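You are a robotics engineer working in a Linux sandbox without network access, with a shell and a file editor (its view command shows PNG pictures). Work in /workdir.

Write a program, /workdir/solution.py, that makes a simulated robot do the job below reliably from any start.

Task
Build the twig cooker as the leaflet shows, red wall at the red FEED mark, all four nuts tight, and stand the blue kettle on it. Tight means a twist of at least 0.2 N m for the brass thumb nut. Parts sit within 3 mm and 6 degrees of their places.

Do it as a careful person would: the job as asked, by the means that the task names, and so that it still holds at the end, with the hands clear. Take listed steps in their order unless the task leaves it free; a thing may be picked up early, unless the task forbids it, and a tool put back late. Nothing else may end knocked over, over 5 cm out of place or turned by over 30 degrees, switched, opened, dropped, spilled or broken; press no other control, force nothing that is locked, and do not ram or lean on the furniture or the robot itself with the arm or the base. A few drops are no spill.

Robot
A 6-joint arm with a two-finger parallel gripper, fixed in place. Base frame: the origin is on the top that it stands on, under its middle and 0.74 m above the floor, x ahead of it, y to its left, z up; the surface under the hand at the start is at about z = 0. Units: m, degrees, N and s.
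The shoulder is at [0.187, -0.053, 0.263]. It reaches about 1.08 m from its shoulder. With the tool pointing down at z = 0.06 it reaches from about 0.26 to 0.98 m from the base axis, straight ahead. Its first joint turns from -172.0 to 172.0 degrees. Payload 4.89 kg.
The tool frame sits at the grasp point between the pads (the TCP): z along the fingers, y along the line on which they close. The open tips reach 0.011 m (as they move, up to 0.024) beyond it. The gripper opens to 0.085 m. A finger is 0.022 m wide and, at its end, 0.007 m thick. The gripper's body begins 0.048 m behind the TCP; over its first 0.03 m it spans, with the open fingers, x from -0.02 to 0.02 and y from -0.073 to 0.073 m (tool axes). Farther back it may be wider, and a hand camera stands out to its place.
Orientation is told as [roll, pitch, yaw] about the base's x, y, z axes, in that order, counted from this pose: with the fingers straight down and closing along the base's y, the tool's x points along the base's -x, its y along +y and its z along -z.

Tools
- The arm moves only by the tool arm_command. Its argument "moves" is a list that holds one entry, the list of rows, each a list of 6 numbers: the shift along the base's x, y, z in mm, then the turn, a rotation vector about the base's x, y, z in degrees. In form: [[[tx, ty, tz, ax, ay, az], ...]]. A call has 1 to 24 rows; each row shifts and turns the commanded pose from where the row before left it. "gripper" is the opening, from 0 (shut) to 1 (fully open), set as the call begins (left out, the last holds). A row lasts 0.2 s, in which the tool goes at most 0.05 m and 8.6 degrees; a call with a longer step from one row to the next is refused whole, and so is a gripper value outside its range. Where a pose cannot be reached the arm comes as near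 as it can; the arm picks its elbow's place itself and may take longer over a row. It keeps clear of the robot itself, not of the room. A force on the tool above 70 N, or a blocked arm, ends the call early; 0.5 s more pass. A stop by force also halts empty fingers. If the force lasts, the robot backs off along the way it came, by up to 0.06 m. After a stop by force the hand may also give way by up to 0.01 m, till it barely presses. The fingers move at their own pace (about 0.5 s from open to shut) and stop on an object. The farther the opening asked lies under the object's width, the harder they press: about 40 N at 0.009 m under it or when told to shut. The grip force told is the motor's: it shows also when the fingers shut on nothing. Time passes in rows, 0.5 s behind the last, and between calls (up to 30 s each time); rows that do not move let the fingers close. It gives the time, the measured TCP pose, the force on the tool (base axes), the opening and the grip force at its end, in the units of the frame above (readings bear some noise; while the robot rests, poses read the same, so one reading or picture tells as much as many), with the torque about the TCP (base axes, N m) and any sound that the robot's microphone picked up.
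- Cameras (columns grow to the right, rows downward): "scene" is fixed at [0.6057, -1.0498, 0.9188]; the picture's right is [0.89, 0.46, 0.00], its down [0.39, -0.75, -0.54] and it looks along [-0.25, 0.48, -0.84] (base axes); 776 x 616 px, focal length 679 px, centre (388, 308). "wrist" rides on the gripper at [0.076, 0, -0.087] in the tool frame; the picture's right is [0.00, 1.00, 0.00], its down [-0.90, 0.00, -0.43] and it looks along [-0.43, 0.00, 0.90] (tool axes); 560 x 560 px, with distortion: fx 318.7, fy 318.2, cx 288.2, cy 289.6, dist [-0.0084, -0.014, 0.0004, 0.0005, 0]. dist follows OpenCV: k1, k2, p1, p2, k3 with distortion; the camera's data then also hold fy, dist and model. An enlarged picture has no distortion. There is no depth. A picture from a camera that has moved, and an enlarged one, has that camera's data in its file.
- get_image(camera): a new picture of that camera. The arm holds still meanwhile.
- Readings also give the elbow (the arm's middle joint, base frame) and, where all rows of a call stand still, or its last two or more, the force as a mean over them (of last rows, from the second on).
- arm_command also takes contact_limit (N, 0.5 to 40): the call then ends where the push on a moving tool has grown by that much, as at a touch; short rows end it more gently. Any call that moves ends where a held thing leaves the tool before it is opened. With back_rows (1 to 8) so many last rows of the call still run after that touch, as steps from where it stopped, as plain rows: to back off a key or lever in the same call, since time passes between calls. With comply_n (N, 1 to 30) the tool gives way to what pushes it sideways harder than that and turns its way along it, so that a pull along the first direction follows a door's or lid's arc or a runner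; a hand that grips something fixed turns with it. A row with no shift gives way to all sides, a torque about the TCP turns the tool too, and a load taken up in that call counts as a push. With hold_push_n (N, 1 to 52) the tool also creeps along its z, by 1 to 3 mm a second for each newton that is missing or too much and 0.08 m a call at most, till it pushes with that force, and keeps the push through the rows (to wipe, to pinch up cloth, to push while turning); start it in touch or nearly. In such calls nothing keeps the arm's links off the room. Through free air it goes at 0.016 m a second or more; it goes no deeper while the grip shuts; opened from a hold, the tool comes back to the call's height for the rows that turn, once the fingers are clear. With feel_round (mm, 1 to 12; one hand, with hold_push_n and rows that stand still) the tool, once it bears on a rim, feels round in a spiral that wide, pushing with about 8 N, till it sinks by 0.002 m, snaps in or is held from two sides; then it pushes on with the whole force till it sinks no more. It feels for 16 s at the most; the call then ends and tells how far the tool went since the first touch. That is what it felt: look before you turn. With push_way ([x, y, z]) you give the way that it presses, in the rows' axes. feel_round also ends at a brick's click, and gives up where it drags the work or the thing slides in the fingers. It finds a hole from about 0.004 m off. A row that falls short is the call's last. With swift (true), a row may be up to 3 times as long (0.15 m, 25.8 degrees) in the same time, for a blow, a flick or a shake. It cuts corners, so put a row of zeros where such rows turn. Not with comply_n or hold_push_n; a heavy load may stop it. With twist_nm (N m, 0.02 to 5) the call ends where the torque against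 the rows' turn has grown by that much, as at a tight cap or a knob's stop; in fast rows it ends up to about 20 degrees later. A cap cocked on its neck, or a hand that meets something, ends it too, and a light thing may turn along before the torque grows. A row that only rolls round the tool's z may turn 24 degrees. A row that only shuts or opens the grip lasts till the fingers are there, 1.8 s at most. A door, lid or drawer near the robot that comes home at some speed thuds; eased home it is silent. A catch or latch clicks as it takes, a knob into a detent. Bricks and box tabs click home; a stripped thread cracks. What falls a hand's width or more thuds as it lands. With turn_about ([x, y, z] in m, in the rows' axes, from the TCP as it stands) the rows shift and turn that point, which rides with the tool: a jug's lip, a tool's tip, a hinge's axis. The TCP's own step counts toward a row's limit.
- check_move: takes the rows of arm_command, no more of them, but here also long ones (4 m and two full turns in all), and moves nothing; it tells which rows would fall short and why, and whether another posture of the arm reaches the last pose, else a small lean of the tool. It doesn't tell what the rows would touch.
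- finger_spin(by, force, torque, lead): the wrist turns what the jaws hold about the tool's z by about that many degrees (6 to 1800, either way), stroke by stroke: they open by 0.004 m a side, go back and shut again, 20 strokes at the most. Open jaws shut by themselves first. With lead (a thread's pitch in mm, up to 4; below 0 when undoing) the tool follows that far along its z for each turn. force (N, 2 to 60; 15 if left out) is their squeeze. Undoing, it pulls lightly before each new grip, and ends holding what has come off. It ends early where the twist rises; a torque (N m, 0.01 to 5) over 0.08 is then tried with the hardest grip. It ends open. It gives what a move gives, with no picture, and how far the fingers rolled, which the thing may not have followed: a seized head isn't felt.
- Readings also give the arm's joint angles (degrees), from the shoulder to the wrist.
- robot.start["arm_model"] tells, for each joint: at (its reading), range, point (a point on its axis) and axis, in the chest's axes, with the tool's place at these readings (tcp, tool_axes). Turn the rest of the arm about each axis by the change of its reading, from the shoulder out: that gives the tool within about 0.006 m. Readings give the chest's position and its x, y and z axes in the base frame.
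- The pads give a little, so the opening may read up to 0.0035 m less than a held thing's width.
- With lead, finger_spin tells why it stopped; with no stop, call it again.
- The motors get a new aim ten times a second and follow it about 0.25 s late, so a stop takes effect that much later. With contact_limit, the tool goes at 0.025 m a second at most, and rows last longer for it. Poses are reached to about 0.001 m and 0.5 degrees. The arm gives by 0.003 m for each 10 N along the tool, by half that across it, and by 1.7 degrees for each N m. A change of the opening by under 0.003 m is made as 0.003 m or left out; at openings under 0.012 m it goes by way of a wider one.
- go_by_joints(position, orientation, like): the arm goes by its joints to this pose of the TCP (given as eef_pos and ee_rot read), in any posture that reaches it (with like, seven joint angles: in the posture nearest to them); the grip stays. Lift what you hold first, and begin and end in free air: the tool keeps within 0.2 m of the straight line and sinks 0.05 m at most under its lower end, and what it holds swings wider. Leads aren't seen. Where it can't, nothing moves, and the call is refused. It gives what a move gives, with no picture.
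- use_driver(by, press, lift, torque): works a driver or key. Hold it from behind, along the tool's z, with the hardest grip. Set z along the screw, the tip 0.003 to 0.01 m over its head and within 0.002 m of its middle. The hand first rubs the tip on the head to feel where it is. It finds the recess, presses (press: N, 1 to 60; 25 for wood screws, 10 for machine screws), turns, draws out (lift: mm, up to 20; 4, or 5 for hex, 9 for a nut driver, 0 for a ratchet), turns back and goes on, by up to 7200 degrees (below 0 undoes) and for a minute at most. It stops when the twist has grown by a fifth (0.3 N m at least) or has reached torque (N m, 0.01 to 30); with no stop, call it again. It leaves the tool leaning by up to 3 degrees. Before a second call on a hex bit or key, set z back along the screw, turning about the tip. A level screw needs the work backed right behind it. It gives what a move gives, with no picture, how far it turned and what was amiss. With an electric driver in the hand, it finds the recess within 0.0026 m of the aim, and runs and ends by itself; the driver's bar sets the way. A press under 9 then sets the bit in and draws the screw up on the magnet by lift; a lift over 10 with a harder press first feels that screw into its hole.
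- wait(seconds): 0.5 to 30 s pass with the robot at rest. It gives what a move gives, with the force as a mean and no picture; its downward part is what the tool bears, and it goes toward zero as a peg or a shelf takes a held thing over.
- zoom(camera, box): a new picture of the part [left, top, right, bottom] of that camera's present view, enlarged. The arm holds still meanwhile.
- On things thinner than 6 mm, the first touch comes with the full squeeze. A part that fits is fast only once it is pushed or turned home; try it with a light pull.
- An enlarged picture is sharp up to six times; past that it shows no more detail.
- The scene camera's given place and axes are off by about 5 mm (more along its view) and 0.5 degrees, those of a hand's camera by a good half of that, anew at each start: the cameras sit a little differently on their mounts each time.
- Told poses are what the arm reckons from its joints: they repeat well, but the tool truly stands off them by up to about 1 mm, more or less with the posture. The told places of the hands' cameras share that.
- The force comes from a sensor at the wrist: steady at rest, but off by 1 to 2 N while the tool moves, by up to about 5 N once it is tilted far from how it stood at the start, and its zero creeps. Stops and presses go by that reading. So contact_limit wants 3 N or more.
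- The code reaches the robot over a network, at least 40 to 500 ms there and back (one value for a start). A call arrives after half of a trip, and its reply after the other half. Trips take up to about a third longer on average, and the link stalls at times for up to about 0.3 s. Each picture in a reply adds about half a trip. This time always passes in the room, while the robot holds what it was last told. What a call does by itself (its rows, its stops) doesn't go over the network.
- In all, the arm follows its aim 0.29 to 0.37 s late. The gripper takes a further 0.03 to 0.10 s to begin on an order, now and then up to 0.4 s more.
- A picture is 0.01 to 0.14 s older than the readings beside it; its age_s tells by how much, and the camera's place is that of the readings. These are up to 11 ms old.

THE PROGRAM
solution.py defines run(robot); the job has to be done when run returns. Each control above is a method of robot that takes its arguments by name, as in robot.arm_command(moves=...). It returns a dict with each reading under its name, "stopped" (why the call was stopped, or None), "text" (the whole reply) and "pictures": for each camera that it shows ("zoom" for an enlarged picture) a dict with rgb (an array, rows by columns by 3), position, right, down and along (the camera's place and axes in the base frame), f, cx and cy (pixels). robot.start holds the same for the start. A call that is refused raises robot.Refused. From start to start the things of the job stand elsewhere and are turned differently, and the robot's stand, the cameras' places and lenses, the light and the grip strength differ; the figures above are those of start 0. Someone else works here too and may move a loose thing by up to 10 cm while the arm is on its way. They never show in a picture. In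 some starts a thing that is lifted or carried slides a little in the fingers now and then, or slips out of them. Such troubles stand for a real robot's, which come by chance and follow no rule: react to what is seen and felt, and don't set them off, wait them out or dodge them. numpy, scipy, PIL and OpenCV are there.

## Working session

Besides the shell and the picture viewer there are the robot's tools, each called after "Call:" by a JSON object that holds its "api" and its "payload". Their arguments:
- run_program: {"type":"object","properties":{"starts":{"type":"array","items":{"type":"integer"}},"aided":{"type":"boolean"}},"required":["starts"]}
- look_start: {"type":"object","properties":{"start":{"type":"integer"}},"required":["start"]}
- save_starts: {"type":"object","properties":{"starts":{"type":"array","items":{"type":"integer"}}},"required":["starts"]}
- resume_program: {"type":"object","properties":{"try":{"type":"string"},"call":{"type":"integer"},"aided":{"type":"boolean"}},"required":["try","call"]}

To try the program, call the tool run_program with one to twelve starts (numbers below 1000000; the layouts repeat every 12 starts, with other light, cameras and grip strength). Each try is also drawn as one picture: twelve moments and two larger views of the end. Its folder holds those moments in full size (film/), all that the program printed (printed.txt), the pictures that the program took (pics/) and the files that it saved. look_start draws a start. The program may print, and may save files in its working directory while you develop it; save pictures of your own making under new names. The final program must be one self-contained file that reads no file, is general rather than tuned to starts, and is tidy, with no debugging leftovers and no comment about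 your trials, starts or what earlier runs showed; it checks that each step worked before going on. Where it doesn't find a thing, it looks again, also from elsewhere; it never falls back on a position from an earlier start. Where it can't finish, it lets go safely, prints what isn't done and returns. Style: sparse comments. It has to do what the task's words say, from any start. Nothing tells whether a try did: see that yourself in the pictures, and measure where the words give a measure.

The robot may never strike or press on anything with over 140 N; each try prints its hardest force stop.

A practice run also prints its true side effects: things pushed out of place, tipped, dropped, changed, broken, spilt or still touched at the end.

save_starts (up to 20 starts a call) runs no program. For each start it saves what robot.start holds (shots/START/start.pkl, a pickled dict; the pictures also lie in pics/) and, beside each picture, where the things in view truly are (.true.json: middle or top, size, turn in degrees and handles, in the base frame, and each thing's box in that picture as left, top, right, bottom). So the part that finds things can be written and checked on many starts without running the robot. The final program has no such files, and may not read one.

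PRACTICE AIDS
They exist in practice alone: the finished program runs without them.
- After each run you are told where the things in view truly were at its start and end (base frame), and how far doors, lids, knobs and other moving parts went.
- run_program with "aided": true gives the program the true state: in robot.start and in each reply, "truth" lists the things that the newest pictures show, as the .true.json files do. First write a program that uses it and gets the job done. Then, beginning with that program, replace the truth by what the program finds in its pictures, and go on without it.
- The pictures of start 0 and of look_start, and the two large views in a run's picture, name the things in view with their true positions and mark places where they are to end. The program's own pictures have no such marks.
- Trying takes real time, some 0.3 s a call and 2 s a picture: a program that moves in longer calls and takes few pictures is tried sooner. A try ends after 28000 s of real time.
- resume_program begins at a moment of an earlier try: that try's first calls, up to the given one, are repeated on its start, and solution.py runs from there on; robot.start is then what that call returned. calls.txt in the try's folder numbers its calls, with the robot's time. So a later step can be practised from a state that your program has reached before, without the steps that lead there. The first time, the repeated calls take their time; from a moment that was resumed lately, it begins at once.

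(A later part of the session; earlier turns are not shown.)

```bash
cd /workdir && wc -l src/*.py && cat src/e_z_job.py
```

```text
  106 src/a_geo.py
  224 src/b_models.py
   54 src/c_search.py
  104 src/c_vision.py
  185 src/d_arm.py
   74 src/dev.py
  107 src/e_parts.py
  531 src/e_z_job.py
   14 src/z_run.py
 1399 total
# How far a pose may be off: x, y, z in metres, then the turns about them in degrees.
ON_TABLE = (0.005, 0.005, 0.0005, 0.01, 0.01, 3)
TUMBLED = (0.004, 0.004, 0.004, 6, 6, 0.01)
IN_PLACE = (0.0015, 0.0015, 0.002, 0.3, 0.3, 1.5)
IN_HAND = (0.0015, 0.0006, 0.002, 1, 1.5, 0.3)
SHEET_IN_HAND = (0.0001, 0.0006, 0.005, 0.4, 0.01, 0.3)
SEEN = 0.5  # share of an outline that has to be met
TABLE = (0.65, 0.5)  # how far from the hearth things are sought
LEAFLET = 0.2  # how far behind the hearth's middle the leaflet may begin
CRAMPED = 1000  # cost of a pose in which the hand may touch something
THREAD, PITCH, SWING = 0.006, 0.001, 165  # a nut's way on its thread, its pitch, and half a stroke of the wrist


class Job:
    def __init__(self, robot):
        self.robot, self.arm = robot, Arm(robot)
        self.hearth = self.rack = None
        self.loose, self.built = [], []   # parts with their poses: in the base frame, and in the hearth's
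        self.part = self.hold = None      # what the fingers hold, and its pose in the tool frame
        self.origin = self.place = None   # where that was taken, and where in the hearth's frame it goes
        self.tried = []                   # the grasps of this step so far
        self.seen = []                    # the parts as they were first found

    def count(self, part):
        return sum(p is part for p, _ in self.built)

    def waiting(self, part):
        return [T for p, T in self.loose if p is part]

    def forget(self, part):
        self.loose = [(p, T) for p, T in self.loose if p is not part]

    def strike(self, P):
        self.loose = [(p, T) for p, T in self.loose if T is not P]

    # Finding things

    def past_cooker(self, view, parts=PARTS):
        for part, place in self.built:
            if part in parts:
                view = view.past(self.hearth @ place, part.boxes)
        return view.past(self.arm.at @ self.hold, self.part.boxes) if self.part else view

    def landmarks(self):
        """The outline by which the cooker is known at this stage, and the parts that may hide it."""
        if self.count(TOP_BAR):
            return screwed_edges, BARS
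        return (closed_edges, (NUT, LOW_BAR)) if self.count(PLATE) else (hearth_edges, PARTS)

    def spot_hearth(self):
        """Finds the hearth from afar, with a hint from the scene camera where its last place is no help."""
        arm, H = self.arm, self.hearth
        model, period = (self.landmarks()[0], 90) if self.count(PLATE) else (base_edges, 360)
        for tries, last in enumerate((0, 70, -70, 0, 110, -110)):
            if self.hearth is None or tries > 2:
                scene = View(self.robot.get_image(camera='scene')['pictures']['scene'])
                H = search([scene], base_edges, np.eye(4), (1, 1), 360, 1)[0][0]
            arm.travel(arm.sight(H[:3, 3] + UP * 0.04, 0.48 if self.part else 0.42, last), 0.38)
            view = self.past_cooker(arm.look(), ())
            T, share = fit([view], model, search([view], model, H, (0.15, 0.15), period, 1)[0][0], ON_TABLE, 0.006)
            tag(model.__name__, T, share, 'spot hearth')  # DEV
            if share > SEEN:
                self.hearth = T
                return
        raise Trouble('the hearth is not to be found')

    def measure_hearth(self):
        """Measures the bare hearth from several sides, and with it how the hand's camera sits."""
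        arm, side = self.arm, np.sign(posture(self.arm.at)[2]) or 1
        self.spot_hearth()
        views, H = [], self.hearth
        sights = (0, 0.42, 0), (100, 0.3, 0), (100, 0.27, 20), (0, 0.25, 0), (-100, 0.27, 20), (-100, 0.33, -15)
        for last, distance, tip in sights:
            arm.travel(arm.sight(H[:3, 3] + UP * 0.04, distance, last * side, tip), 0)
            views.append(arm.look(apply(H, filled(HEARTH_BOXES * 1.2, 1))))
        H, share, mount = fit(views, hearth_edges, H, (0.01, 0.01, 0.001, 0.05, 0.05, 3), 0.008, np.eye(4))
        tag('hearth', H, share, show(mount))  # DEV
        if share < 0.75:
            raise Trouble('the views of the hearth do not agree')
        self.hearth, arm.mount = H, mount

    def refit_hearth(self):
        """Whether the hearth is still about where it was; follows it if it has crept."""
        model, hiding = self.landmarks()
        view = self.past_cooker(self.arm.look(), hiding)
        if len(view.outline(model, self.hearth)) < 12:
            return True
        H, share = fit([view], model, self.hearth, (0.0015, 0.0015, 0.0002, 0.01, 0.01, 0.5), 0.003)
        tag(model.__name__, H, share, 'hearth ' + show(inv(self.hearth) @ H))  # DEV
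        if share > SEEN:
            self.hearth = H
        return share > SEEN

    def spot(self, views, part, area, half, period, count, lies=None):
        """The best places of a part in these pictures, as it waits or as it may lie."""
        area, found, kept = pose(*area[:2, 3], 0, yaw_of(area)), [], []
        for A in lies or [pose(z=part.rest)]:
            model = posed(part.outline(A), A)
            for T, score in search(views, model, area, half, period, count + 4 + self.count(part)):
                T, share = fit(views, model, T, ON_TABLE, 0.006)
                T, share = fit(views, part.fallen, T @ A, TUMBLED, 0.005) if has_fallen(A) else (T @ A, share)
                leans = has_fallen(A) and part is WALL and share > 0.72  # its top edge would pass for an upright wall
                found.append((share + score / 2 + leans, share, T))
        for _, share, T in sorted(found, key=lambda f: -f[0]):
            log('spot', part.name, show(T), round(share, 2), round(_, 2))  # DEV
            taken = any(p.covers(A, part.middle(T)) for p, A in self.loose + [(part, A) for A in kept])
            if share > 0.65 and norm(part.middle(T)[:2] - self.hearth[:2, 3]) > 0.095 and not taken:
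                kept.append(T)
        return kept[:count]

    def tour(self, sights, height, points=None):
        """Pictures from those of the sights that the arm can reach."""
        views = []
        for sight in sights:
            try:
                T = self.arm.sight(*sight)
            except Trouble:
                continue
            self.arm.travel(T, height)
            views.append(self.past_cooker(self.arm.look(points)))
        return views

    def survey(self, y, distance):
        """Finds all the parts that wait to be fitted."""
        self.loose = []
        views = self.tour([(apply(self.hearth, (x, y, 0)), distance) for x in (0.38, 0.15, -0.15, -0.38)], 0.3)
        for kind in KINDS:
            wanted, found = [p for p in kind for _ in range(p.count - self.count(p))], []
            if wanted and self.rack is not None and kind in ((WALL,), BARS):
                found = self.spot(views, kind[0], self.rack, (0.008, 0.3), 8, len(wanted))
            if len(found) < len(wanted):
                found = max(found, self.spot(views, kind[0], self.hearth, TABLE, kind[0].period, len(wanted)), key=len)
            if found and kind[0] is FEED_WALL:
                self.rack = found[0]
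            self.loose += zip(wanted, found)
        self.seen = max(self.seen, list(self.loose), key=len)
        return views

    def examine(self, part, P):
        """Looks closely round P, from three sides, for a part that may have fallen."""
        middle, side = part.middle(P), np.sign(posture(self.arm.at)[2]) or 1
        self.strike(P)
        if apply(inv(self.hearth), middle)[1] > LEAFLET:
            return False
        views = self.tour([(middle, 0.35, last * side, 10) for last in (100, 0, -100)], 0.26,
                          middle + filled(block(0.08, 0.08, -0.01, 0.03), 1))
        found = self.spot(views, part, pose(*middle), (0.07, 0.07), 360, 1, part.lies)
        log('NOTE examined', part.name, [round(tilt_of(T)) for T in found])  # DEV
        [tag(part.outline(T).__name__, T) for T in found]  # DEV
        self.loose += [(part, T) for T in found]
        return bool(found)

    def nearest(self, part):
        """The next part of that kind. A leaning wall comes first, other fallen parts come last."""
        if part.lies and self.origin is not None:
            self.examine(part, self.origin)
        for y, distance in ((-0.07, 0.47), (-0.2, 0.4), (0.1, 0.44)):
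            if not self.waiting(part):
                views = self.survey(y, distance)
                if part.lies and len(self.waiting(part)) < part.count - self.count(part):
                    any(self.examine(part, T) for T in self.spot(views, part, self.hearth, TABLE, 360, 3, part.lies))
        if not self.waiting(part):
            raise Trouble(f'the {part.name} is not to be found')
        return min(self.waiting(part), key=lambda T: (has_fallen(T) != (part is WALL), norm(T[:2, 3])))

    def recheck(self, part, spread, slack=0):
        """Looks whether the part is still there, and just where. A sheet may be off lengthwise by slack."""
        P, flat = self.origin, pose(*part.middle(self.origin))
        view = self.arm.look(None if has_fallen(P) else np.vstack([part.points(P @ pose(x)) for x in (-slack, slack)]))
        in_cooker = apart(P, self.hearth) < 0.1 and not part.unseen
        model = posed(part.held if in_cooker and not has_fallen(P) else part.outline(P), inv(flat) @ P)
        T, share = fit([view], model, flat, spread, 1.3 * spread[0])
        if slack and share < 0.95:
            fits = [fit([view], model, moved(T, P[:3, 0] * x), spread, 0.006) for x in np.linspace(-slack, slack, 9)]
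            T, share = max(fits, key=lambda f: f[1] * len(view.outline(model, f[0])) - 100 * apart(f[0], T))
        tag(part.outline(P).__name__, T @ inv(flat) @ P, share)  # DEV
        flipped = (part is NUT and not has_fallen(P)
                   and fit([view], part.fallen, P @ UPSIDE_DOWN, spread, 0.006)[1] > share - 0.2)
        if share < SEEN or flipped:
            self.forget(part)
            raise Trouble(f'the {part.name} is not where it was')
        self.strike(P)
        self.origin = T @ inv(flat) @ P
        self.loose.append((part, self.origin))
        return view

    def refit_hold(self):
        """Measures how the part sits in the fingers, where it may have slid down; gives how far it has moved."""
        part, old, tool = self.part, self.hold, self.arm.at
        view = self.arm.look(np.vstack([part.points(moved(tool @ old, -UP * sink)) for sink in (0, 0.025)]))

        def best(starts):
            fits = [fit([view], posed(part.held, old), T, SHEET_IN_HAND if part.unseen else IN_HAND) for T in starts]
            costs = [3 * norm((T - tool)[:3, 3]) + 0.01 * norm(turn_between(tool, T)) - share for T, share in fits]
            return fits[np.argmin(costs)]

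        slid = [moved(tool, -UP * sink) for sink in np.arange(0, 0.026, 0.012 if part.unseen else 0.004)]
        T, share = best([T @ pose(y=y) for T in slid for y in (0, 0.001, -0.001)])
        if share < 0.7 and not part.unseen:
            log('first', share, show(inv(tool) @ T))  # DEV
            T, share = best([T @ pose(x, pitch=pitch) for T in [T] + slid[:5]
                             for x in (0, 0.004, -0.004) for pitch in (0, 4, -4, 8, -8)])
        hold = inv(tool) @ T @ old
        if part.unseen:
            hold[[0, 2], 3] = old[[0, 2], 3]
        tag(part.held.__name__, tool @ hold, share, 'in hand ' + show(inv(tool) @ T))  # DEV
        if share < SEEN:
            raise Trouble(f'the {part.name} is not in the fingers as it should be')
        self.hold = hold
        return norm((hold - old)[:3, 3])

    # Taking and carrying

    def cooker(self):
        return apply(self.hearth, np.vstack([filled(HEARTH_BOXES)] + [p.points(T) for p, T in self.built]))

    def obstacles(self, part, P):
        """Points that fill all that stands round the part at P."""
        things = [p.points(T) for p, T in self.loose if T is not P]
        if has_fallen(P) or not len(part.holder):
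            things += [apply(T, filled(p.holder)) for p, T in self.seen if len(p.holder)]
        return np.vstack([self.cooker(), filled(STAND), *things])

    def effort(self, part, tool, points, margin):
        """What it costs to bring the open hand there, by its lean, its lack of room and the twist of the wrist."""
        opening, joints = part.width + 0.016, wrist_joints(tool)
        if tool[2, 2] > -0.45 or not (in_reach(tool) and in_reach(moved(tool, UP * 0.14))):
            return np.inf
        if apply(tool, filled(hand_boxes(opening), 1))[:, 2].min() < 0 or joints[:, 2].min() < 0.08:
            return np.inf
        room = min(clearance(tool, opening, points), norm(points - joints[:, None], axis=2).min() - 0.07)
        _, y, z = apply(inv(self.hearth), joints).T
        behind = np.minimum(y - LEAFLET - 0.15 * z, 0.4 - z).max()
        return ((1 + tool[2, 2]) * 30 + max(0, margin - room) * 2000 + CRAMPED * (room < 0) + max(0, behind) * 200
                + abs(posture(tool)[2]) / 200)

    def picks(self, part, P, grasps):
        """The grasps that the arm can bring to the part at P, each with its cost."""
        around = self.obstacles(part, self.origin)
        for G in grasps:
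            again = sum(apart(T, P @ G) < 0.005 and norm(turn_between(T, P @ G)) < 12 for T in self.tried)
            cost = self.effort(part, P @ G, around, 0.012) + 10 * again
            if cost < np.inf:
                yield cost, G

    def best(self, part, options, limit=np.inf):
        cost, *choice = min(options, key=lambda option: option[0], default=[np.inf])
        if cost >= limit:
            self.forget(part)
            raise Trouble(f'the {part.name} is out of reach')
        log('plan', part.name, round(cost, 2), *map(show, choice))  # DEV
        return choice

    def plan(self, part, P, places):
        """The grasp, and the one of the equal places, that the arm reaches with most room and least lean."""
        cooker = self.cooker()
        return self.best(part, [(cost + self.effort(part, self.hearth @ place @ G, cooker, 0.008), G, place)
                                for cost, G in self.picks(part, P, part.grasps) for place in places])

    def safe_height(self, T):
        """The height of the tool, turned like T, at which hand and load pass over everything."""
        points, top = filled(hand_boxes(self.arm.width), 1), 0.175 if self.count(LOW_BAR) else 0.16
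        if self.part:
            points = np.vstack([points, self.part.points(self.hold @ pose(z=-self.part.unseen))])
        return top - min((points @ A[2, :3]).min() for A in (T, self.arm.at))

    def hover(self, part, T):
        self.tried.append(T)
        height = max(self.safe_height(T), T[2, 3] + 0.04)
        self.arm.travel(moved(T, UP * (height - T[2, 3])), height, gripper=(part.width + 0.016) / 0.085)

    def grasp(self, part, G):
        arm = self.arm
        arm.go(moved(self.origin @ G, UP * 0.03), 0.005, contact_limit=6)
        self.recheck(part, ON_TABLE)
        arm.go(self.origin @ G, 0.005, contact_limit=6)
        self.recheck(part, (0.002, 0.002, 0.0005, 0.01, 0.01, 1))
        arm.grip(0)
        if not part.between(arm.width):
            raise Trouble(f'the fingers missed the {part.name}')
        log('hold vs nominal', show(inv(arm.at) @ self.origin @ G), 'grip', arm.reply['gripper_force'], arm.width)  # DEV
        self.strike(self.origin)
        del self.tried[-1]
        self.part, self.hold = part, inv(G)
        self.hold[[0, 2], 3] = (inv(arm.at) @ self.origin)[[0, 2], 3]
        self.lift()

    def take(self, part, places):
        self.place = None
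        self.origin = self.nearest(part)
        if has_fallen(self.origin):
            (self.stand_up if part is WALL else self.turn_up)(part)
            raise Trouble(f'the {part.name} had fallen over')
        G, self.place = self.plan(part, self.origin, places)
        self.hover(part, self.origin @ G)
        view = self.recheck(part, ON_TABLE, 0.032 if part.unseen else 0)
        if part is LOW_BAR and not notch_up(view, self.origin):
            self.loose = [(BARS[p is TOP_BAR] if p in BARS else p, T) for p, T in self.loose]
            raise Trouble('this is the other bar')
        self.grasp(part, G)
        self.refit_hold()

    def lift(self):
        """Lifts the part, first drawing it out if it stands under the robot's stand."""
        points = self.part.points(self.origin)
        out = STAND[0, 1, 0] + 0.012 - points[abs(points[:, 1]) < STAND[0, 1, 1] + 0.01, 0].min(initial=1)
        if out > 0:
            self.arm.move(UP * 0.004, 0.002)
            self.arm.move((out, 0, 0), 0.005)
            self.origin = moved(self.origin, (out, 0, 0))
        self.arm.move(UP * 0.04, 0.005)

    def let_go(self, part):
        arm = self.arm
        arm.grip(part.width + 0.016)
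        self.part = None
        arm.go(moved(arm.at, UP * max(0.06, self.safe_height(arm.at) - arm.at[2, 3])))

    def set_down(self, P):
        arm, part = self.arm, self.part
        T = moved(P @ inv(self.hold), UP * (0.025 + part.unseen))
        arm.travel(T, self.safe_height(T))
        arm.shift(-UP * (0.03 + part.unseen), 0.001, contact_limit=4)
        self.origin = P
        self.let_go(part)

    # Fallen parts

    def free_spots(self, around):
        """Roomy spots of the table, between places where things have stood."""
        places = np.array([p.middle(T)[:2] for p, T in self.seen] + [self.hearth[:2, 3]])
        spots, kept = (places[:, None] + places).reshape(-1, 2) / 2, []
        room = KDTree(around[:, :2]).query(spots)[0]
        for i in np.argsort(-room):
            if room[i] > 0.03 and all(norm(spots[i] - other) > 0.06 for other in kept):
                kept.append(spots[i])
        return kept[:6]

    def turn_up(self, part):
        """Sets a fallen part down on a free spot: upright, or else lying so that the next grasp can stand it up."""
        around = self.obstacles(part, self.origin)
        tree, righting = KDTree(around), [A @ G for A in part.alike for G in part.turning if G[2, 2] < -0.5]
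        goals = [pose(*spot, 0.002, yaw) @ A for spot in self.free_spots(around) for yaw in range(0, 360, 30)
                 for A in (pose(), part.lies[0])]
        goals = [(45 + min(self.effort(part, T @ G, around, 0.012) for G in righting) if has_fallen(T) else 0, T)
                 for T in goals if tree.query(part.points(T))[0].min() > 0.02]
        picks = [(cost, G, A) for A in part.alike for cost, G in self.picks(part, self.origin @ A, part.turning)]
        options = [(cost + self.effort(part, T @ G, around, 0.02) + ahead, A @ G, T @ inv(A))
                   for cost, G, A in sorted(picks, key=lambda pick: pick[0])[:24] for ahead, T in goals]
        G, goal = self.best(part, options, CRAMPED + 150)
        self.hover(part, self.origin @ G)
        self.grasp(part, G)
        self.set_down(goal)

    def stand_up(self, part):
        """Sweeps a leaning wall upright by its top edge, so that it drops back into its slot."""
        arm, P, edge = self.arm, self.origin, (0, 0, 0.099)
        lean, upright = np.degrees(np.arctan2(P[2, 1], P[2, 2])), pose(*P[:3, 3], yaw_of(P))
        T = upright @ self.best(part, self.picks(part, upright, part.grasps))[0]
        tips = apply(T, [(0.011, 0, 0.024), (-0.011, 0, 0.024)])
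        T = moved(T, UP * (apply(upright, edge)[2] - 0.006 - tips[:, 2].min()))
        path = [moved(T, apply(upright @ pose(roll=lean * k), edge) - apply(upright, edge))
                for k in np.linspace(1, -0.04, 7)]
        self.hover(part, path[0])
        arm.go(path[0], 0.005, contact_limit=6)
        for T in path:
            arm.go(moved(T, upright[:3, 1] * np.sign(lean) * 0.008), 0.005, contact_limit=8)
        self.strike(P)
        self.origin = upright
        self.let_go(part)

    # Placing

    def tool_for(self, above):
        return moved(self.hearth @ self.place @ inv(self.hold), UP * above)

    def above(self):
        return (self.arm.at @ self.hold - self.hearth @ self.place)[2, 3]

    def aim(self, entry):
        arm, over = self.arm, entry + 0.005 + self.part.unseen
        for tries in range(2):
            if tries:
                self.spot_hearth()
            T = self.tool_for(over + 0.025)
            arm.travel(T, self.safe_height(T))
            self.refit_hold()
            if self.refit_hearth():
                break
        if self.part is NUT:
            rod = apply(self.hearth @ self.place, filled(block(0.02, 0.02, 0, 0.05), 1))
            view = self.past_cooker(arm.look(rod), [NUT])
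            H, share = fit([view], rod_edges, self.hearth, (0.001, 0.001, 0.0002, 0.01, 0.01, 0.01), 0.002)
            tag('rod_edges', H, share, 'hearth ' + show(inv(self.hearth) @ H))  # DEV
            self.hearth = H if share > SEEN else self.hearth
        for _ in range(2):
            arm.line_up(self.tool_for(over), self.hold[:3, 3], 0.0003)
            if self.refit_hold() < 0.0012:
                break

    def lower(self, entry):
        """Lowers the part till it bears, feeling for the way in at a rim. Tells whether it is surely home."""
        arm, part = self.arm, self.part
        seat = THREAD if part is NUT else 0
        leeway = 0.0008 if part is PLATE else 0.0025 + (0.002 if part in BARS else part.unseen)
        stopped = arm.shift(-UP * (self.above() - max(entry - 0.008, seat)), 0.0008, contact_limit=4)
        for tries in range(3):
            if not stopped and self.above() > seat + 0.008 + part.unseen:
                stopped = arm.shift(-UP * (self.above() - seat - 0.004 - part.unseen), 0.004, contact_limit=8)
            stopped = stopped or arm.shift(-UP * (self.above() - seat + 0.008), 0.001, contact_limit=6)
            log('bottom', show(inv(self.hearth) @ arm.at @ self.hold))  # DEV
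            if not part.between(arm.width):
                raise Trouble(f'the {part.name} has left the fingers')
            if self.above() > seat + 0.0025 and not part.unseen:
                self.refit_hold()
            if self.above() < seat + leeway or tries == 2:
                break
            arm.send([np.zeros(6)] * 3, hold_push_n=6, feel_round=2 if part.unseen else 3, push_way=[0, 0, -1])
            if norm(turn_between(arm.at, self.tool_for(0))) > 4:
                raise Trouble(f'the {part.name} has turned the hand')
            stopped = None
        if self.above() > seat + 0.0025 + part.unseen:
            raise Trouble(f'the {part.name} does not go in')
        return self.above() < seat + 0.0025

    def inspect(self, part, sure):
        """Where the part sits and whether that is its place. In doubt, it turns the camera to other sides."""
        arm, place, views = self.arm, self.hearth @ self.place, []
        model, middle = part.edges if part.unseen else part.held, (0, 0, part.boxes[0, 1, 2])
        seat, way = THREAD if part is NUT else 0, -np.sign(posture(arm.at)[2] + 1e-6)
        for tries in range(3):
            if tries:
                arm.roll(70 * way, pace=8)
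            views.append(self.past_cooker(arm.look(part.points(place))))
            starts = [moved(place, UP * (seat + up)) for up in ((0, 0.005, -0.005, 0.01) if tries else (0,))]
            fits = [fit(views, model, T, IN_PLACE) for T in starts]
            T, share = max(fits, key=lambda f: f[1] - 10 * abs((f[0] - starts[0])[2, 3]))
            off = apply(T, middle) - apply(starts[0], middle)
            tag(model.__name__, T, share, 'placed ' + show(inv(place) @ T))  # DEV
            hangs = part is PLATE and (part.points(T) - part.points(place))[:, 2].max() > 0.0018  # caught on a rod
            good = share > SEEN and norm(off[:2]) < 0.0025 and off[2] < 0.0035 and not hangs
            if good and (sure or tries):
                break
            log('NOTE second look')  # DEV
        return T if share > SEEN else None, good

    def screw(self, N):
        """Runs the nut down in strokes of the wrist, then tightens it."""
        arm, seat, opening = self.arm, self.hearth @ self.place, (NUT.width + 0.011) / 0.085
        T = pose(*N[:3, 3], yaw_of(arm.at)) @ NUT.grasps[0]
        arm.go(moved(T, UP * 0.03), gripper=opening)
        arm.go(T, 0.005, contact_limit=6)
        for _ in range(12):
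            arm.roll(-SWING - posture(arm.at)[2], gripper=opening)
            N, share = fit([arm.look(NUT.points(N))], nut_edges, N, (0.002, 0.002, 0.003, 0.01, 0.01, 0.01))
            tag('nut_edges', N, share, 'placed ' + show(inv(self.hearth) @ N) + ' tool ' + show(inv(arm.at) @ N))  # DEV
            if share < SEEN or apart(N, seat) > 0.004:
                raise Trouble('the nut is not on its rod')
            off = (N @ NUT.grasps[0] - arm.at)[:3, 3]
            stopped = arm.roll(2 * SWING, first=off * 0.7, sink=PITCH * SWING / 180, gripper=0, twist_nm=0.22)
            if stopped and N[2, 3] < seat[2, 3] + 0.0012:
                break
        if N[2, 3] > seat[2, 3] + 0.0012:
            raise Trouble('the nut does not run down')
        for twist, pace in ((0.3, 4), (0.3, 10), (0.25, 10), (0.22, 10)):
            arm.roll(-60 - posture(arm.at)[2], gripper=opening)
            if 'torque grew' in (arm.roll(60, pace=pace, gripper=0, twist_nm=twist) or ''):
                self.let_go(NUT)
                return
        raise Trouble('the nut does not come tight')

    def accept(self, part, sure):
        """Checks the part in its place, and screws it down if it is a nut."""
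        T, good = self.inspect(part, sure)
        self.strike(self.origin)
        if not good:
            self.forget(part)
            self.place = None
            if T is not None:
                self.loose, self.origin = self.loose + [(part, T)], None
            raise Trouble(f'the {part.name} is not in its place')
        if part is NUT:
            self.screw(T)
        self.built.append((part, self.place))

    def install(self, part, place, entry):
        if self.part is None and self.place is not None and apart(self.arm.at, self.hearth @ self.place) < 0.08:
            return self.accept(part, False)
        if self.part and self.place is None:
            self.set_down(self.origin)
        if self.part is None:
            self.take(part, [pose(*place) @ pose(yaw=turn) for turn in np.arange(0, 360, max(part.period, 30))])
        self.aim(entry)
        sure = self.lower(entry)
        self.let_go(part)
        self.accept(part, sure)

    # When a step does not work

    def back_off(self):
        arm = self.arm
        if self.part and not self.part.between(arm.width):
            self.loose.append((self.part, self.origin))
            self.part = None
        if not self.part and arm.reply['gripper_force'] > 5:
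            arm.grip(arm.width + 0.016)
        arm.shift(UP * max(0.02, self.safe_height(arm.at) - arm.at[2, 3]), 0.01)

    def persist(self, action, *arguments):
        self.origin, self.place, self.tried = None, None, []
        for left in range(11, -1, -1):
            try:
                return action(*arguments)
            except (Trouble, self.robot.Refused) as trouble:
                log('TROUBLE', trouble)  # DEV
                print(f'{trouble}; trying again' if left else trouble)
                self.back_off()
                self.arm.look()  # DEV
                log('truth', [(t['name'], t['centre'], t['yaw'], t['tilt']) for t in TRUTH if t['tilt'] or arguments and arguments[0].name.split()[-1] in t['name']])  # DEV
                if len(self.tried) == 2 and not self.part:
                    self.loose = []
        raise Trouble('giving up')

    def withdraw(self):
        """Sets down what is still held where it was taken, and takes the hand clear."""
        arm = self.arm
        if self.part:
            self.set_down(self.origin)
        arm.shift(UP * max(0, 0.38 - arm.at[2, 3]), 0.03)
```

```bash
cd /workdir && cat src/a_geo.py src/b_models.py
```

```text
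"""Builds the twig cooker as its leaflet shows and stands the kettle on it.

Poses are 4 x 4 matrices in the base frame. A part's frame lies at the middle of its underside.
"""
import copy
from dataclasses import dataclass
from functools import cache

import cv2
import numpy as np
from scipy.ndimage import gaussian_filter1d
from scipy.spatial import ConvexHull, KDTree
from scipy.spatial.transform import Rotation

UP = np.array([0.0, 0.0, 1.0])


class Trouble(Exception):
    """A step did not work."""


def pose(x=0.0, y=0.0, z=0.0, yaw=0.0, pitch=0.0, roll=0.0):
    T = np.eye(4)
    T[:3, :3] = Rotation.from_euler('xyz', [roll, pitch, yaw], degrees=True).as_matrix()
    T[:3, 3] = x, y, z
    return T


def nudge(v):
    T = np.eye(4)
    T[:3, :3] = cv2.Rodrigues(np.array(v[3:6], float))[0]
    T[:3, 3] = v[:3]
    return T


def moved(T, shift):
    T = T.copy()
    T[:3, 3] += shift
    return T


def apply(T, points):
    return np.asarray(points, float) @ T[:3, :3].T + T[:3, 3]


def turn_between(A, B):
    return Rotation.from_matrix(B[:3, :3] @ A[:3, :3].T).as_rotvec(degrees=True)


def yaw_of(T):
    return np.degrees(np.arctan2(-T[0, 1], T[1, 1]))


def tilt_of(T):
    return np.degrees(np.arccos(np.clip(T[2, 2], -1, 1)))


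def has_fallen(T):
    return tilt_of(T) > 15


def apart(A, B):
    return norm(A[:2, 3] - B[:2, 3])


def block(hx, hy, z0, z1, x=0.0, y=0.0):
    return np.array([[(x - hx, y - hy, z0), (x + hx, y + hy, z1)]])


def hidden(points, eye, boxes):
    rays, behind = points - eye + 1e-9, np.zeros(points.shape[:-1], bool)
    for low, high in boxes:
        a, b = (low - eye) / rays, (high - eye) / rays
        behind |= np.minimum(a, b).max(-1) < np.minimum(np.maximum(a, b).min(-1), 1)
    return behind


def filled(boxes, pitch=0.012):
    """Points that fill the boxes."""
    grids = [np.meshgrid(*(np.linspace(a, b, int((b - a) / pitch) + 2) for a, b in zip(*box))) for box in boxes]
    return np.vstack([np.reshape(grid, (3, -1)).T for grid in grids])


inv, norm = np.linalg.inv, np.linalg.norm
DOWN = np.diag([-1.0, 1.0, -1.0, 1.0])
CAMERA = pose(0.076, 0, -0.087, pitch=-25.5) @ pose(yaw=90)


def hand_boxes(width):
    """Boxes in the tool frame that hold the fingers, the body and (last) the camera."""
    tip, h = 0.024 - 0.013 * (max(width, 0) / 0.085) ** 2.5, width / 2
    finger = [((-0.012, h, tip - 0.04), (0.012, h + 0.014, tip)),
              ((-0.016, h + 0.004, tip - 0.07), (0.016, h + 0.022, tip - 0.03)),
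              ((-0.02, h * 0.6 + 0.001, -0.09), (0.02, h * 0.5 + 0.04, tip - 0.052)),
              ((-0.02, 0, -0.09), (0.02, 0.073, -0.054))]
    other = [((a[0], -b[1], a[2]), (b[0], -a[1], b[2])) for a, b in finger]
    rest = [((-0.056, -0.038, -0.24), (0.038, 0.038, -0.075)), ((0.04, -0.013, -0.13), (0.1, 0.013, -0.083))]
    return np.array(finger + other + rest)


def clearance(tool, width, points):
    boxes, q = hand_boxes(width), apply(inv(tool), points)
    q = q[norm(q, axis=1) < 0.2, None]
    return np.maximum(boxes[:, 0] - q, q - boxes[:, 1]).max(2).min(initial=1.0)


# Outlines. A row is a piece of edge: middle, run, outward direction, and the colour mix that is
# greater inside than outside (all zero: any contrast). They depend on the eye's place in the part's frame.

GREY, STEEL, RED, BRASS, BLUE, LIGHT, ANY = np.array(
    [(-0.7, 0, 0.7), (0, 0, 1), (0.45, -0.9, 0.45), (0, 0.7, -0.7), (-0.5, 0, 0.5), (0.8, 0.8, 0.4), (0, 0, 0)])
ROD, ROD_TOP, FLOOR, POST_TOP, PLATE_TOP = 0.065, 0.129, 0.012, 0.112, 0.1145
RODS = [(-ROD, ROD), (ROD, ROD), (ROD, -ROD), (-ROD, -ROD)]


def line(a, b, out, hue, n):
    a, b = np.array(a, float), np.array(b, float)
    return np.c_[a + np.outer((np.arange(n) + 0.5) / n, b - a), np.tile(np.r_[(b - a) / n, out, hue], (n, 1))]


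def ring(x, y, z, r, hue, n):
    a = (np.arange(n) + 0.5) * 2 * np.pi / n
    out = np.c_[np.cos(a), np.sin(a), 0 * a]
    return np.c_[out * r + (x, y, z), np.cross(UP, out) * 2 * np.pi * r / n, out, np.tile(hue, (n, 1))]


def rectangle(y, z, hx, hy, hue, nx, ny, part=0.9):
    sides = [line((-hx * part, y + s * hy, z), (hx * part, y + s * hy, z), (0, s, 0), hue, nx) for s in (1, -1)]
    ends = [line((s * hx, y - hy * part, z), (s * hx, y + hy * part, z), (s, 0, 0), hue, ny) for s in (1, -1)]
    return np.vstack(sides + ends)


def tube(a, b, r, hue, n, eye):
    a, b = np.array(a, float), np.array(b, float)
    out = np.cross(b - a, eye - a)
    out /= norm(out)
    return np.vstack([line(a + s * r * out, b + s * r * out, s * out, hue, n) for s in (1, -1)])


def facing(edges, eye):
    return ((eye - edges[:, :3]) * edges[:, 6:9]).sum(1) > 0


def lowered(edges, which, z):
    edges[which, 2] = z
    return edges


def turned(edges, T):
    return np.c_[apply(T, edges[:, :3]), edges[:, 3:6] @ T[:3, :3].T, edges[:, 6:9] @ T[:3, :3].T, edges[:, 9:]]


def posed(model, T):
    return lambda eye: turned(model(apply(inv(T), eye)), T)


def silhouette(solids, hue, eye):
    """The common outline of convex solids, each given by its corners."""
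    axes = np.linalg.svd([solids[0].mean(0) - eye])[2]

    def flat(points):
        q = (points - eye) @ axes.T
        return q[:, 1:] / q[:, :1]

    hulls, edges = [ConvexHull(flat(corners)) for corners in solids], []
    for corners, hull in zip(solids, hulls):
        for a, b in corners[hull.simplices]:
            out = np.cross(b - a, a - eye)
            out *= np.sign(out @ (a - corners.mean(0))) / norm(out)
            edges.append(line(a, b, out, hue, int(norm(b - a) / 0.004) + 1))
    edges = np.vstack(edges)
    depths = [(flat(edges[:, :3]) @ hull.equations[:, :2].T + hull.equations[:, 2]).max(1) for hull in hulls]
    return edges[np.min(depths, axis=0) > -1e-9]


def base_edges(eye):
    label = rectangle(-0.0931, FLOOR, 0.0452, 0.01315, RED, 20, 6)
    base = rectangle(-0.011, 0.01, 0.0881, 0.0991, GREY, 12, 12)
    return np.vstack([label, lowered(base, facing(base, eye), 0.005)])


def rod_edges(eye):
    edges = []
    for x, y in RODS:
        top = ring(x, y, 0.1287, 0.0021, STEEL, 12)
        far = (eye - (x, y, 0)) @ top[:, 6:9].T < -0.03
        edges += [tube((x, y, 0.119), (x, y, 0.127), 0.003, STEEL, 4, eye), top[far]]
    return np.vstack(edges)


def hearth_edges(eye):
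    return np.vstack([base_edges(eye), rod_edges(eye)])


def post_top():
    side = np.vstack([line((0.01, s * 0.0026, 0.1), (0.01, s * 0.009, 0.1), (1, 0, 0), STEEL, 2) for s in (1, -1)]
                     + [line((0.00325, -0.0025, 0.1), (0.00325, 0.0025, 0.1), (1, 0, 0), -STEEL, 2)])
    return np.vstack([turned(side, pose(yaw=a)) for a in (0, 90, 180, 270)])


def post_face(eye):
    face = [line((0.01, y, 0.002), (0.01, y, 0.098), (0, np.sign(y), 0), ANY, n)
            for y, n in ((-0.01, 16), (0.01, 16), (-0.0016, 8), (0.0016, 8))]
    face += [line((0.01, s * 0.0024, z), (0.01, s * 0.0092, z), (0, 0, 1), ANY, 4) for s in (1, -1) for z in (0, 0.1)]
    return turned(np.vstack(face), pose(yaw=90 * round(np.arctan2(eye[1], eye[0]) * 2 / np.pi)))


def post_edges(eye):
    return post_top() if eye[2] > 0.12 else post_face(eye)


def held_post_edges(eye):
    return np.vstack([post_face(eye), post_top()]) if eye[2] > 0.135 else post_face(eye)


def fallen_post_edges(eye):
    """A post with a side up."""
    strips = [rectangle(y, 0.01, 0.05, 0.0042, STEEL, 12, 2) for y in (-0.0058, 0.0058)]
    return turned(np.vstack(strips), pose(z=0.05, pitch=90))


def pan_edges(eye):
    rim = ring(0, 0, 0.024, 0.0577, GREY, 48)
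    return lowered(rim, facing(rim, eye), 0)


def pan_rim_edges(eye):
    return np.vstack([ring(0, 0, 0.024, 0.0577, ANY, 32), ring(0, 0, 0.024, 0.0547, -LIGHT, 40)])


def grate_edges(eye):
    holes = [ring(r * np.cos(a), r * np.sin(a), 0.009, 0.0042, -STEEL, 4)
             for n, r in ((14, 0.041), (8, 0.026)) for a in np.arange(n) * 2 * np.pi / n]
    return np.vstack([ring(0, 0, 0.009, 0.058, STEEL, 48)] + holes)


def sheet_edges(eye, hx, hy, top):
    """A sheet seen edge-on."""
    edges = [line((-hx * 0.9, s * hy, top), (hx * 0.9, s * hy, top), (0, s, 0), ANY, 20) for s in (1, -1)]
    if abs(eye[0]) > hx + 0.004:
        end = np.sign(eye[0]) * hx
        edges += [line((end, s * hy, 0), (end, s * hy, top), (0, s, 0), ANY, int(top / 0.02)) for s in (1, -1)]
    return np.vstack(edges)


def held_wall_edges(eye):
    return sheet_edges(eye, 0.0582, 0.00105, 0.099)


def held_bar_edges(eye):
    return sheet_edges(eye, 0.06, 0.0015, 0.024)


def wall_edges(eye):
    return rectangle(0, 0.099, 0.0582, 0.00105, STEEL, 20, 2)


def feed_wall_edges(eye):
    top = rectangle(0, 0.099, 0.0582, 0.00105, RED, 20, 2)
    if abs(eye[1]) < 0.1 * eye[2]:
        return lowered(top, facing(top, eye) & (top[:, 7] != 0), 0)
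    ends = [line((s * 0.0582, 0, 0.03), (s * 0.0582, 0, 0.096), (s, 0, 0), RED, 8) for s in (1, -1)]
    return np.vstack([top[top[:, 7] * eye[1] < 0], *ends])


def fallen_wall_edges(eye):
    ends = [line((s * 0.0582, 0, 0.005), (s * 0.0582, 0, 0.094), (s, 0, 0), GREY, 10) for s in (1, -1)]
    return np.vstack([line((-0.052, 0, 0), (0.052, 0, 0), (0, 0, -1), GREY, 12),
                      line((-0.052, 0, 0.0995), (0.052, 0, 0.0995), (0, 0, 1), STEEL, 12), *ends])


def plate_edges(eye):
    rim, flue = rectangle(0, 0.0022, 0.0781, 0.0781, GREY, 14, 14), ring(0, 0, 0, 0.0417, -GREY, 36)
    return np.vstack([lowered(rim, facing(rim, eye), 0), lowered(flue, facing(flue, eye), 0.019)])


def near_plate_edges(eye):
    rim, flue = rectangle(0, 0.0025, 0.078, 0.078, GREY, 14, 14), ring(0, 0, 0.0186, 0.04196, -LIGHT, 32)
    flue[facing(flue, eye), 9:] = ANY
    return np.vstack([lowered(rim, facing(rim, eye), 0), flue, ring(0, 0, 0.0186, 0.04585, LIGHT, 32)]
                     + [ring(x, y, 0.0025, 0.00376, ANY, 6) for x, y in RODS])


def closed_edges(eye):
    """The cooker with its top plate on, in the hearth's frame."""
    return turned(near_plate_edges(eye - UP * POST_TOP)[:-24], pose(z=POST_TOP))


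def nut_edges(eye):
    rim = ring(0, 0, 0.018, 0.01196, BRASS, 24)
    return np.vstack([rim[(rim[:, 6:9] @ eye < 0.06 * eye[2])], ring(0, 0, 0.018, 0.00333, -BRASS, 12)])


def fallen_nut_edges(eye):
    head = np.vstack([ring(0, 0, z, 0.0124, ANY, 20)[:, :3] for z in (0.008, 0.0174)])
    neck = np.vstack([ring(0, 0, z, 0.006, ANY, 20)[:, :3] for z in (0, 0.008)])
    edges, slant = [silhouette([head, neck], BRASS, eye)], (eye[2] - 0.009) / norm(eye)
    if abs(slant) > 0.4:
        edges.append(ring(0, 0, 0.018, 0.00333, -BRASS, 10) if slant > 0 else ring(0, 0, 0, 0.0041, -BRASS, 10))
    return np.vstack(edges)


def screwed_edges(eye):
    """The cooker with its nuts on, in the hearth's frame."""
    return np.vstack([turned(nut_edges(eye - (x, y, PLATE_TOP)), pose(x, y, PLATE_TOP)) for x, y in RODS])


def bar_edges(eye):
    return rectangle(0, 0.024, 0.06, 0.0015, STEEL, 20, 2)


def notch_up(view, T):
    """Whether a bar's upper edge has a gap in its middle."""
    x = np.linspace(-0.009, 0.009, 37)
    shade = view.sample(view.project(apply(T, np.c_[x, 0 * x, 0 * x + 0.024]))[None])[0].sum(1)
    even = np.linspace(shade[:5].mean(), shade[-5:].mean(), len(x))
    log('notch', (shade / even)[::2].round(1))  # DEV
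    return bool(np.sort(abs(shade / even - 1))[-4] > 0.25)


def kettle_edges(eye):
    body = ring(0, 0, 0.043, 0.0525, BLUE, 40)
    body[facing(body, eye), 9:] = ANY
    lid = ring(0, 0, 0.0643, 0.031, ANY, 20 if norm(eye) < 0.35 else 1)
    body = np.vstack([lowered(body, facing(body, eye), 0), lid])
    return np.vstack([body[~hidden(body[:, :3], eye, block(0.04, 0.008, 0.105, 0.119))],
                      tube((-0.021, 0, 0.112), (0.021, 0, 0.112), 0.0069, -STEEL, 8, eye),
                      tube((0.057, 0, 0.041), (0.067, 0, 0.055), 0.0055, BLUE, 4, eye)])
```

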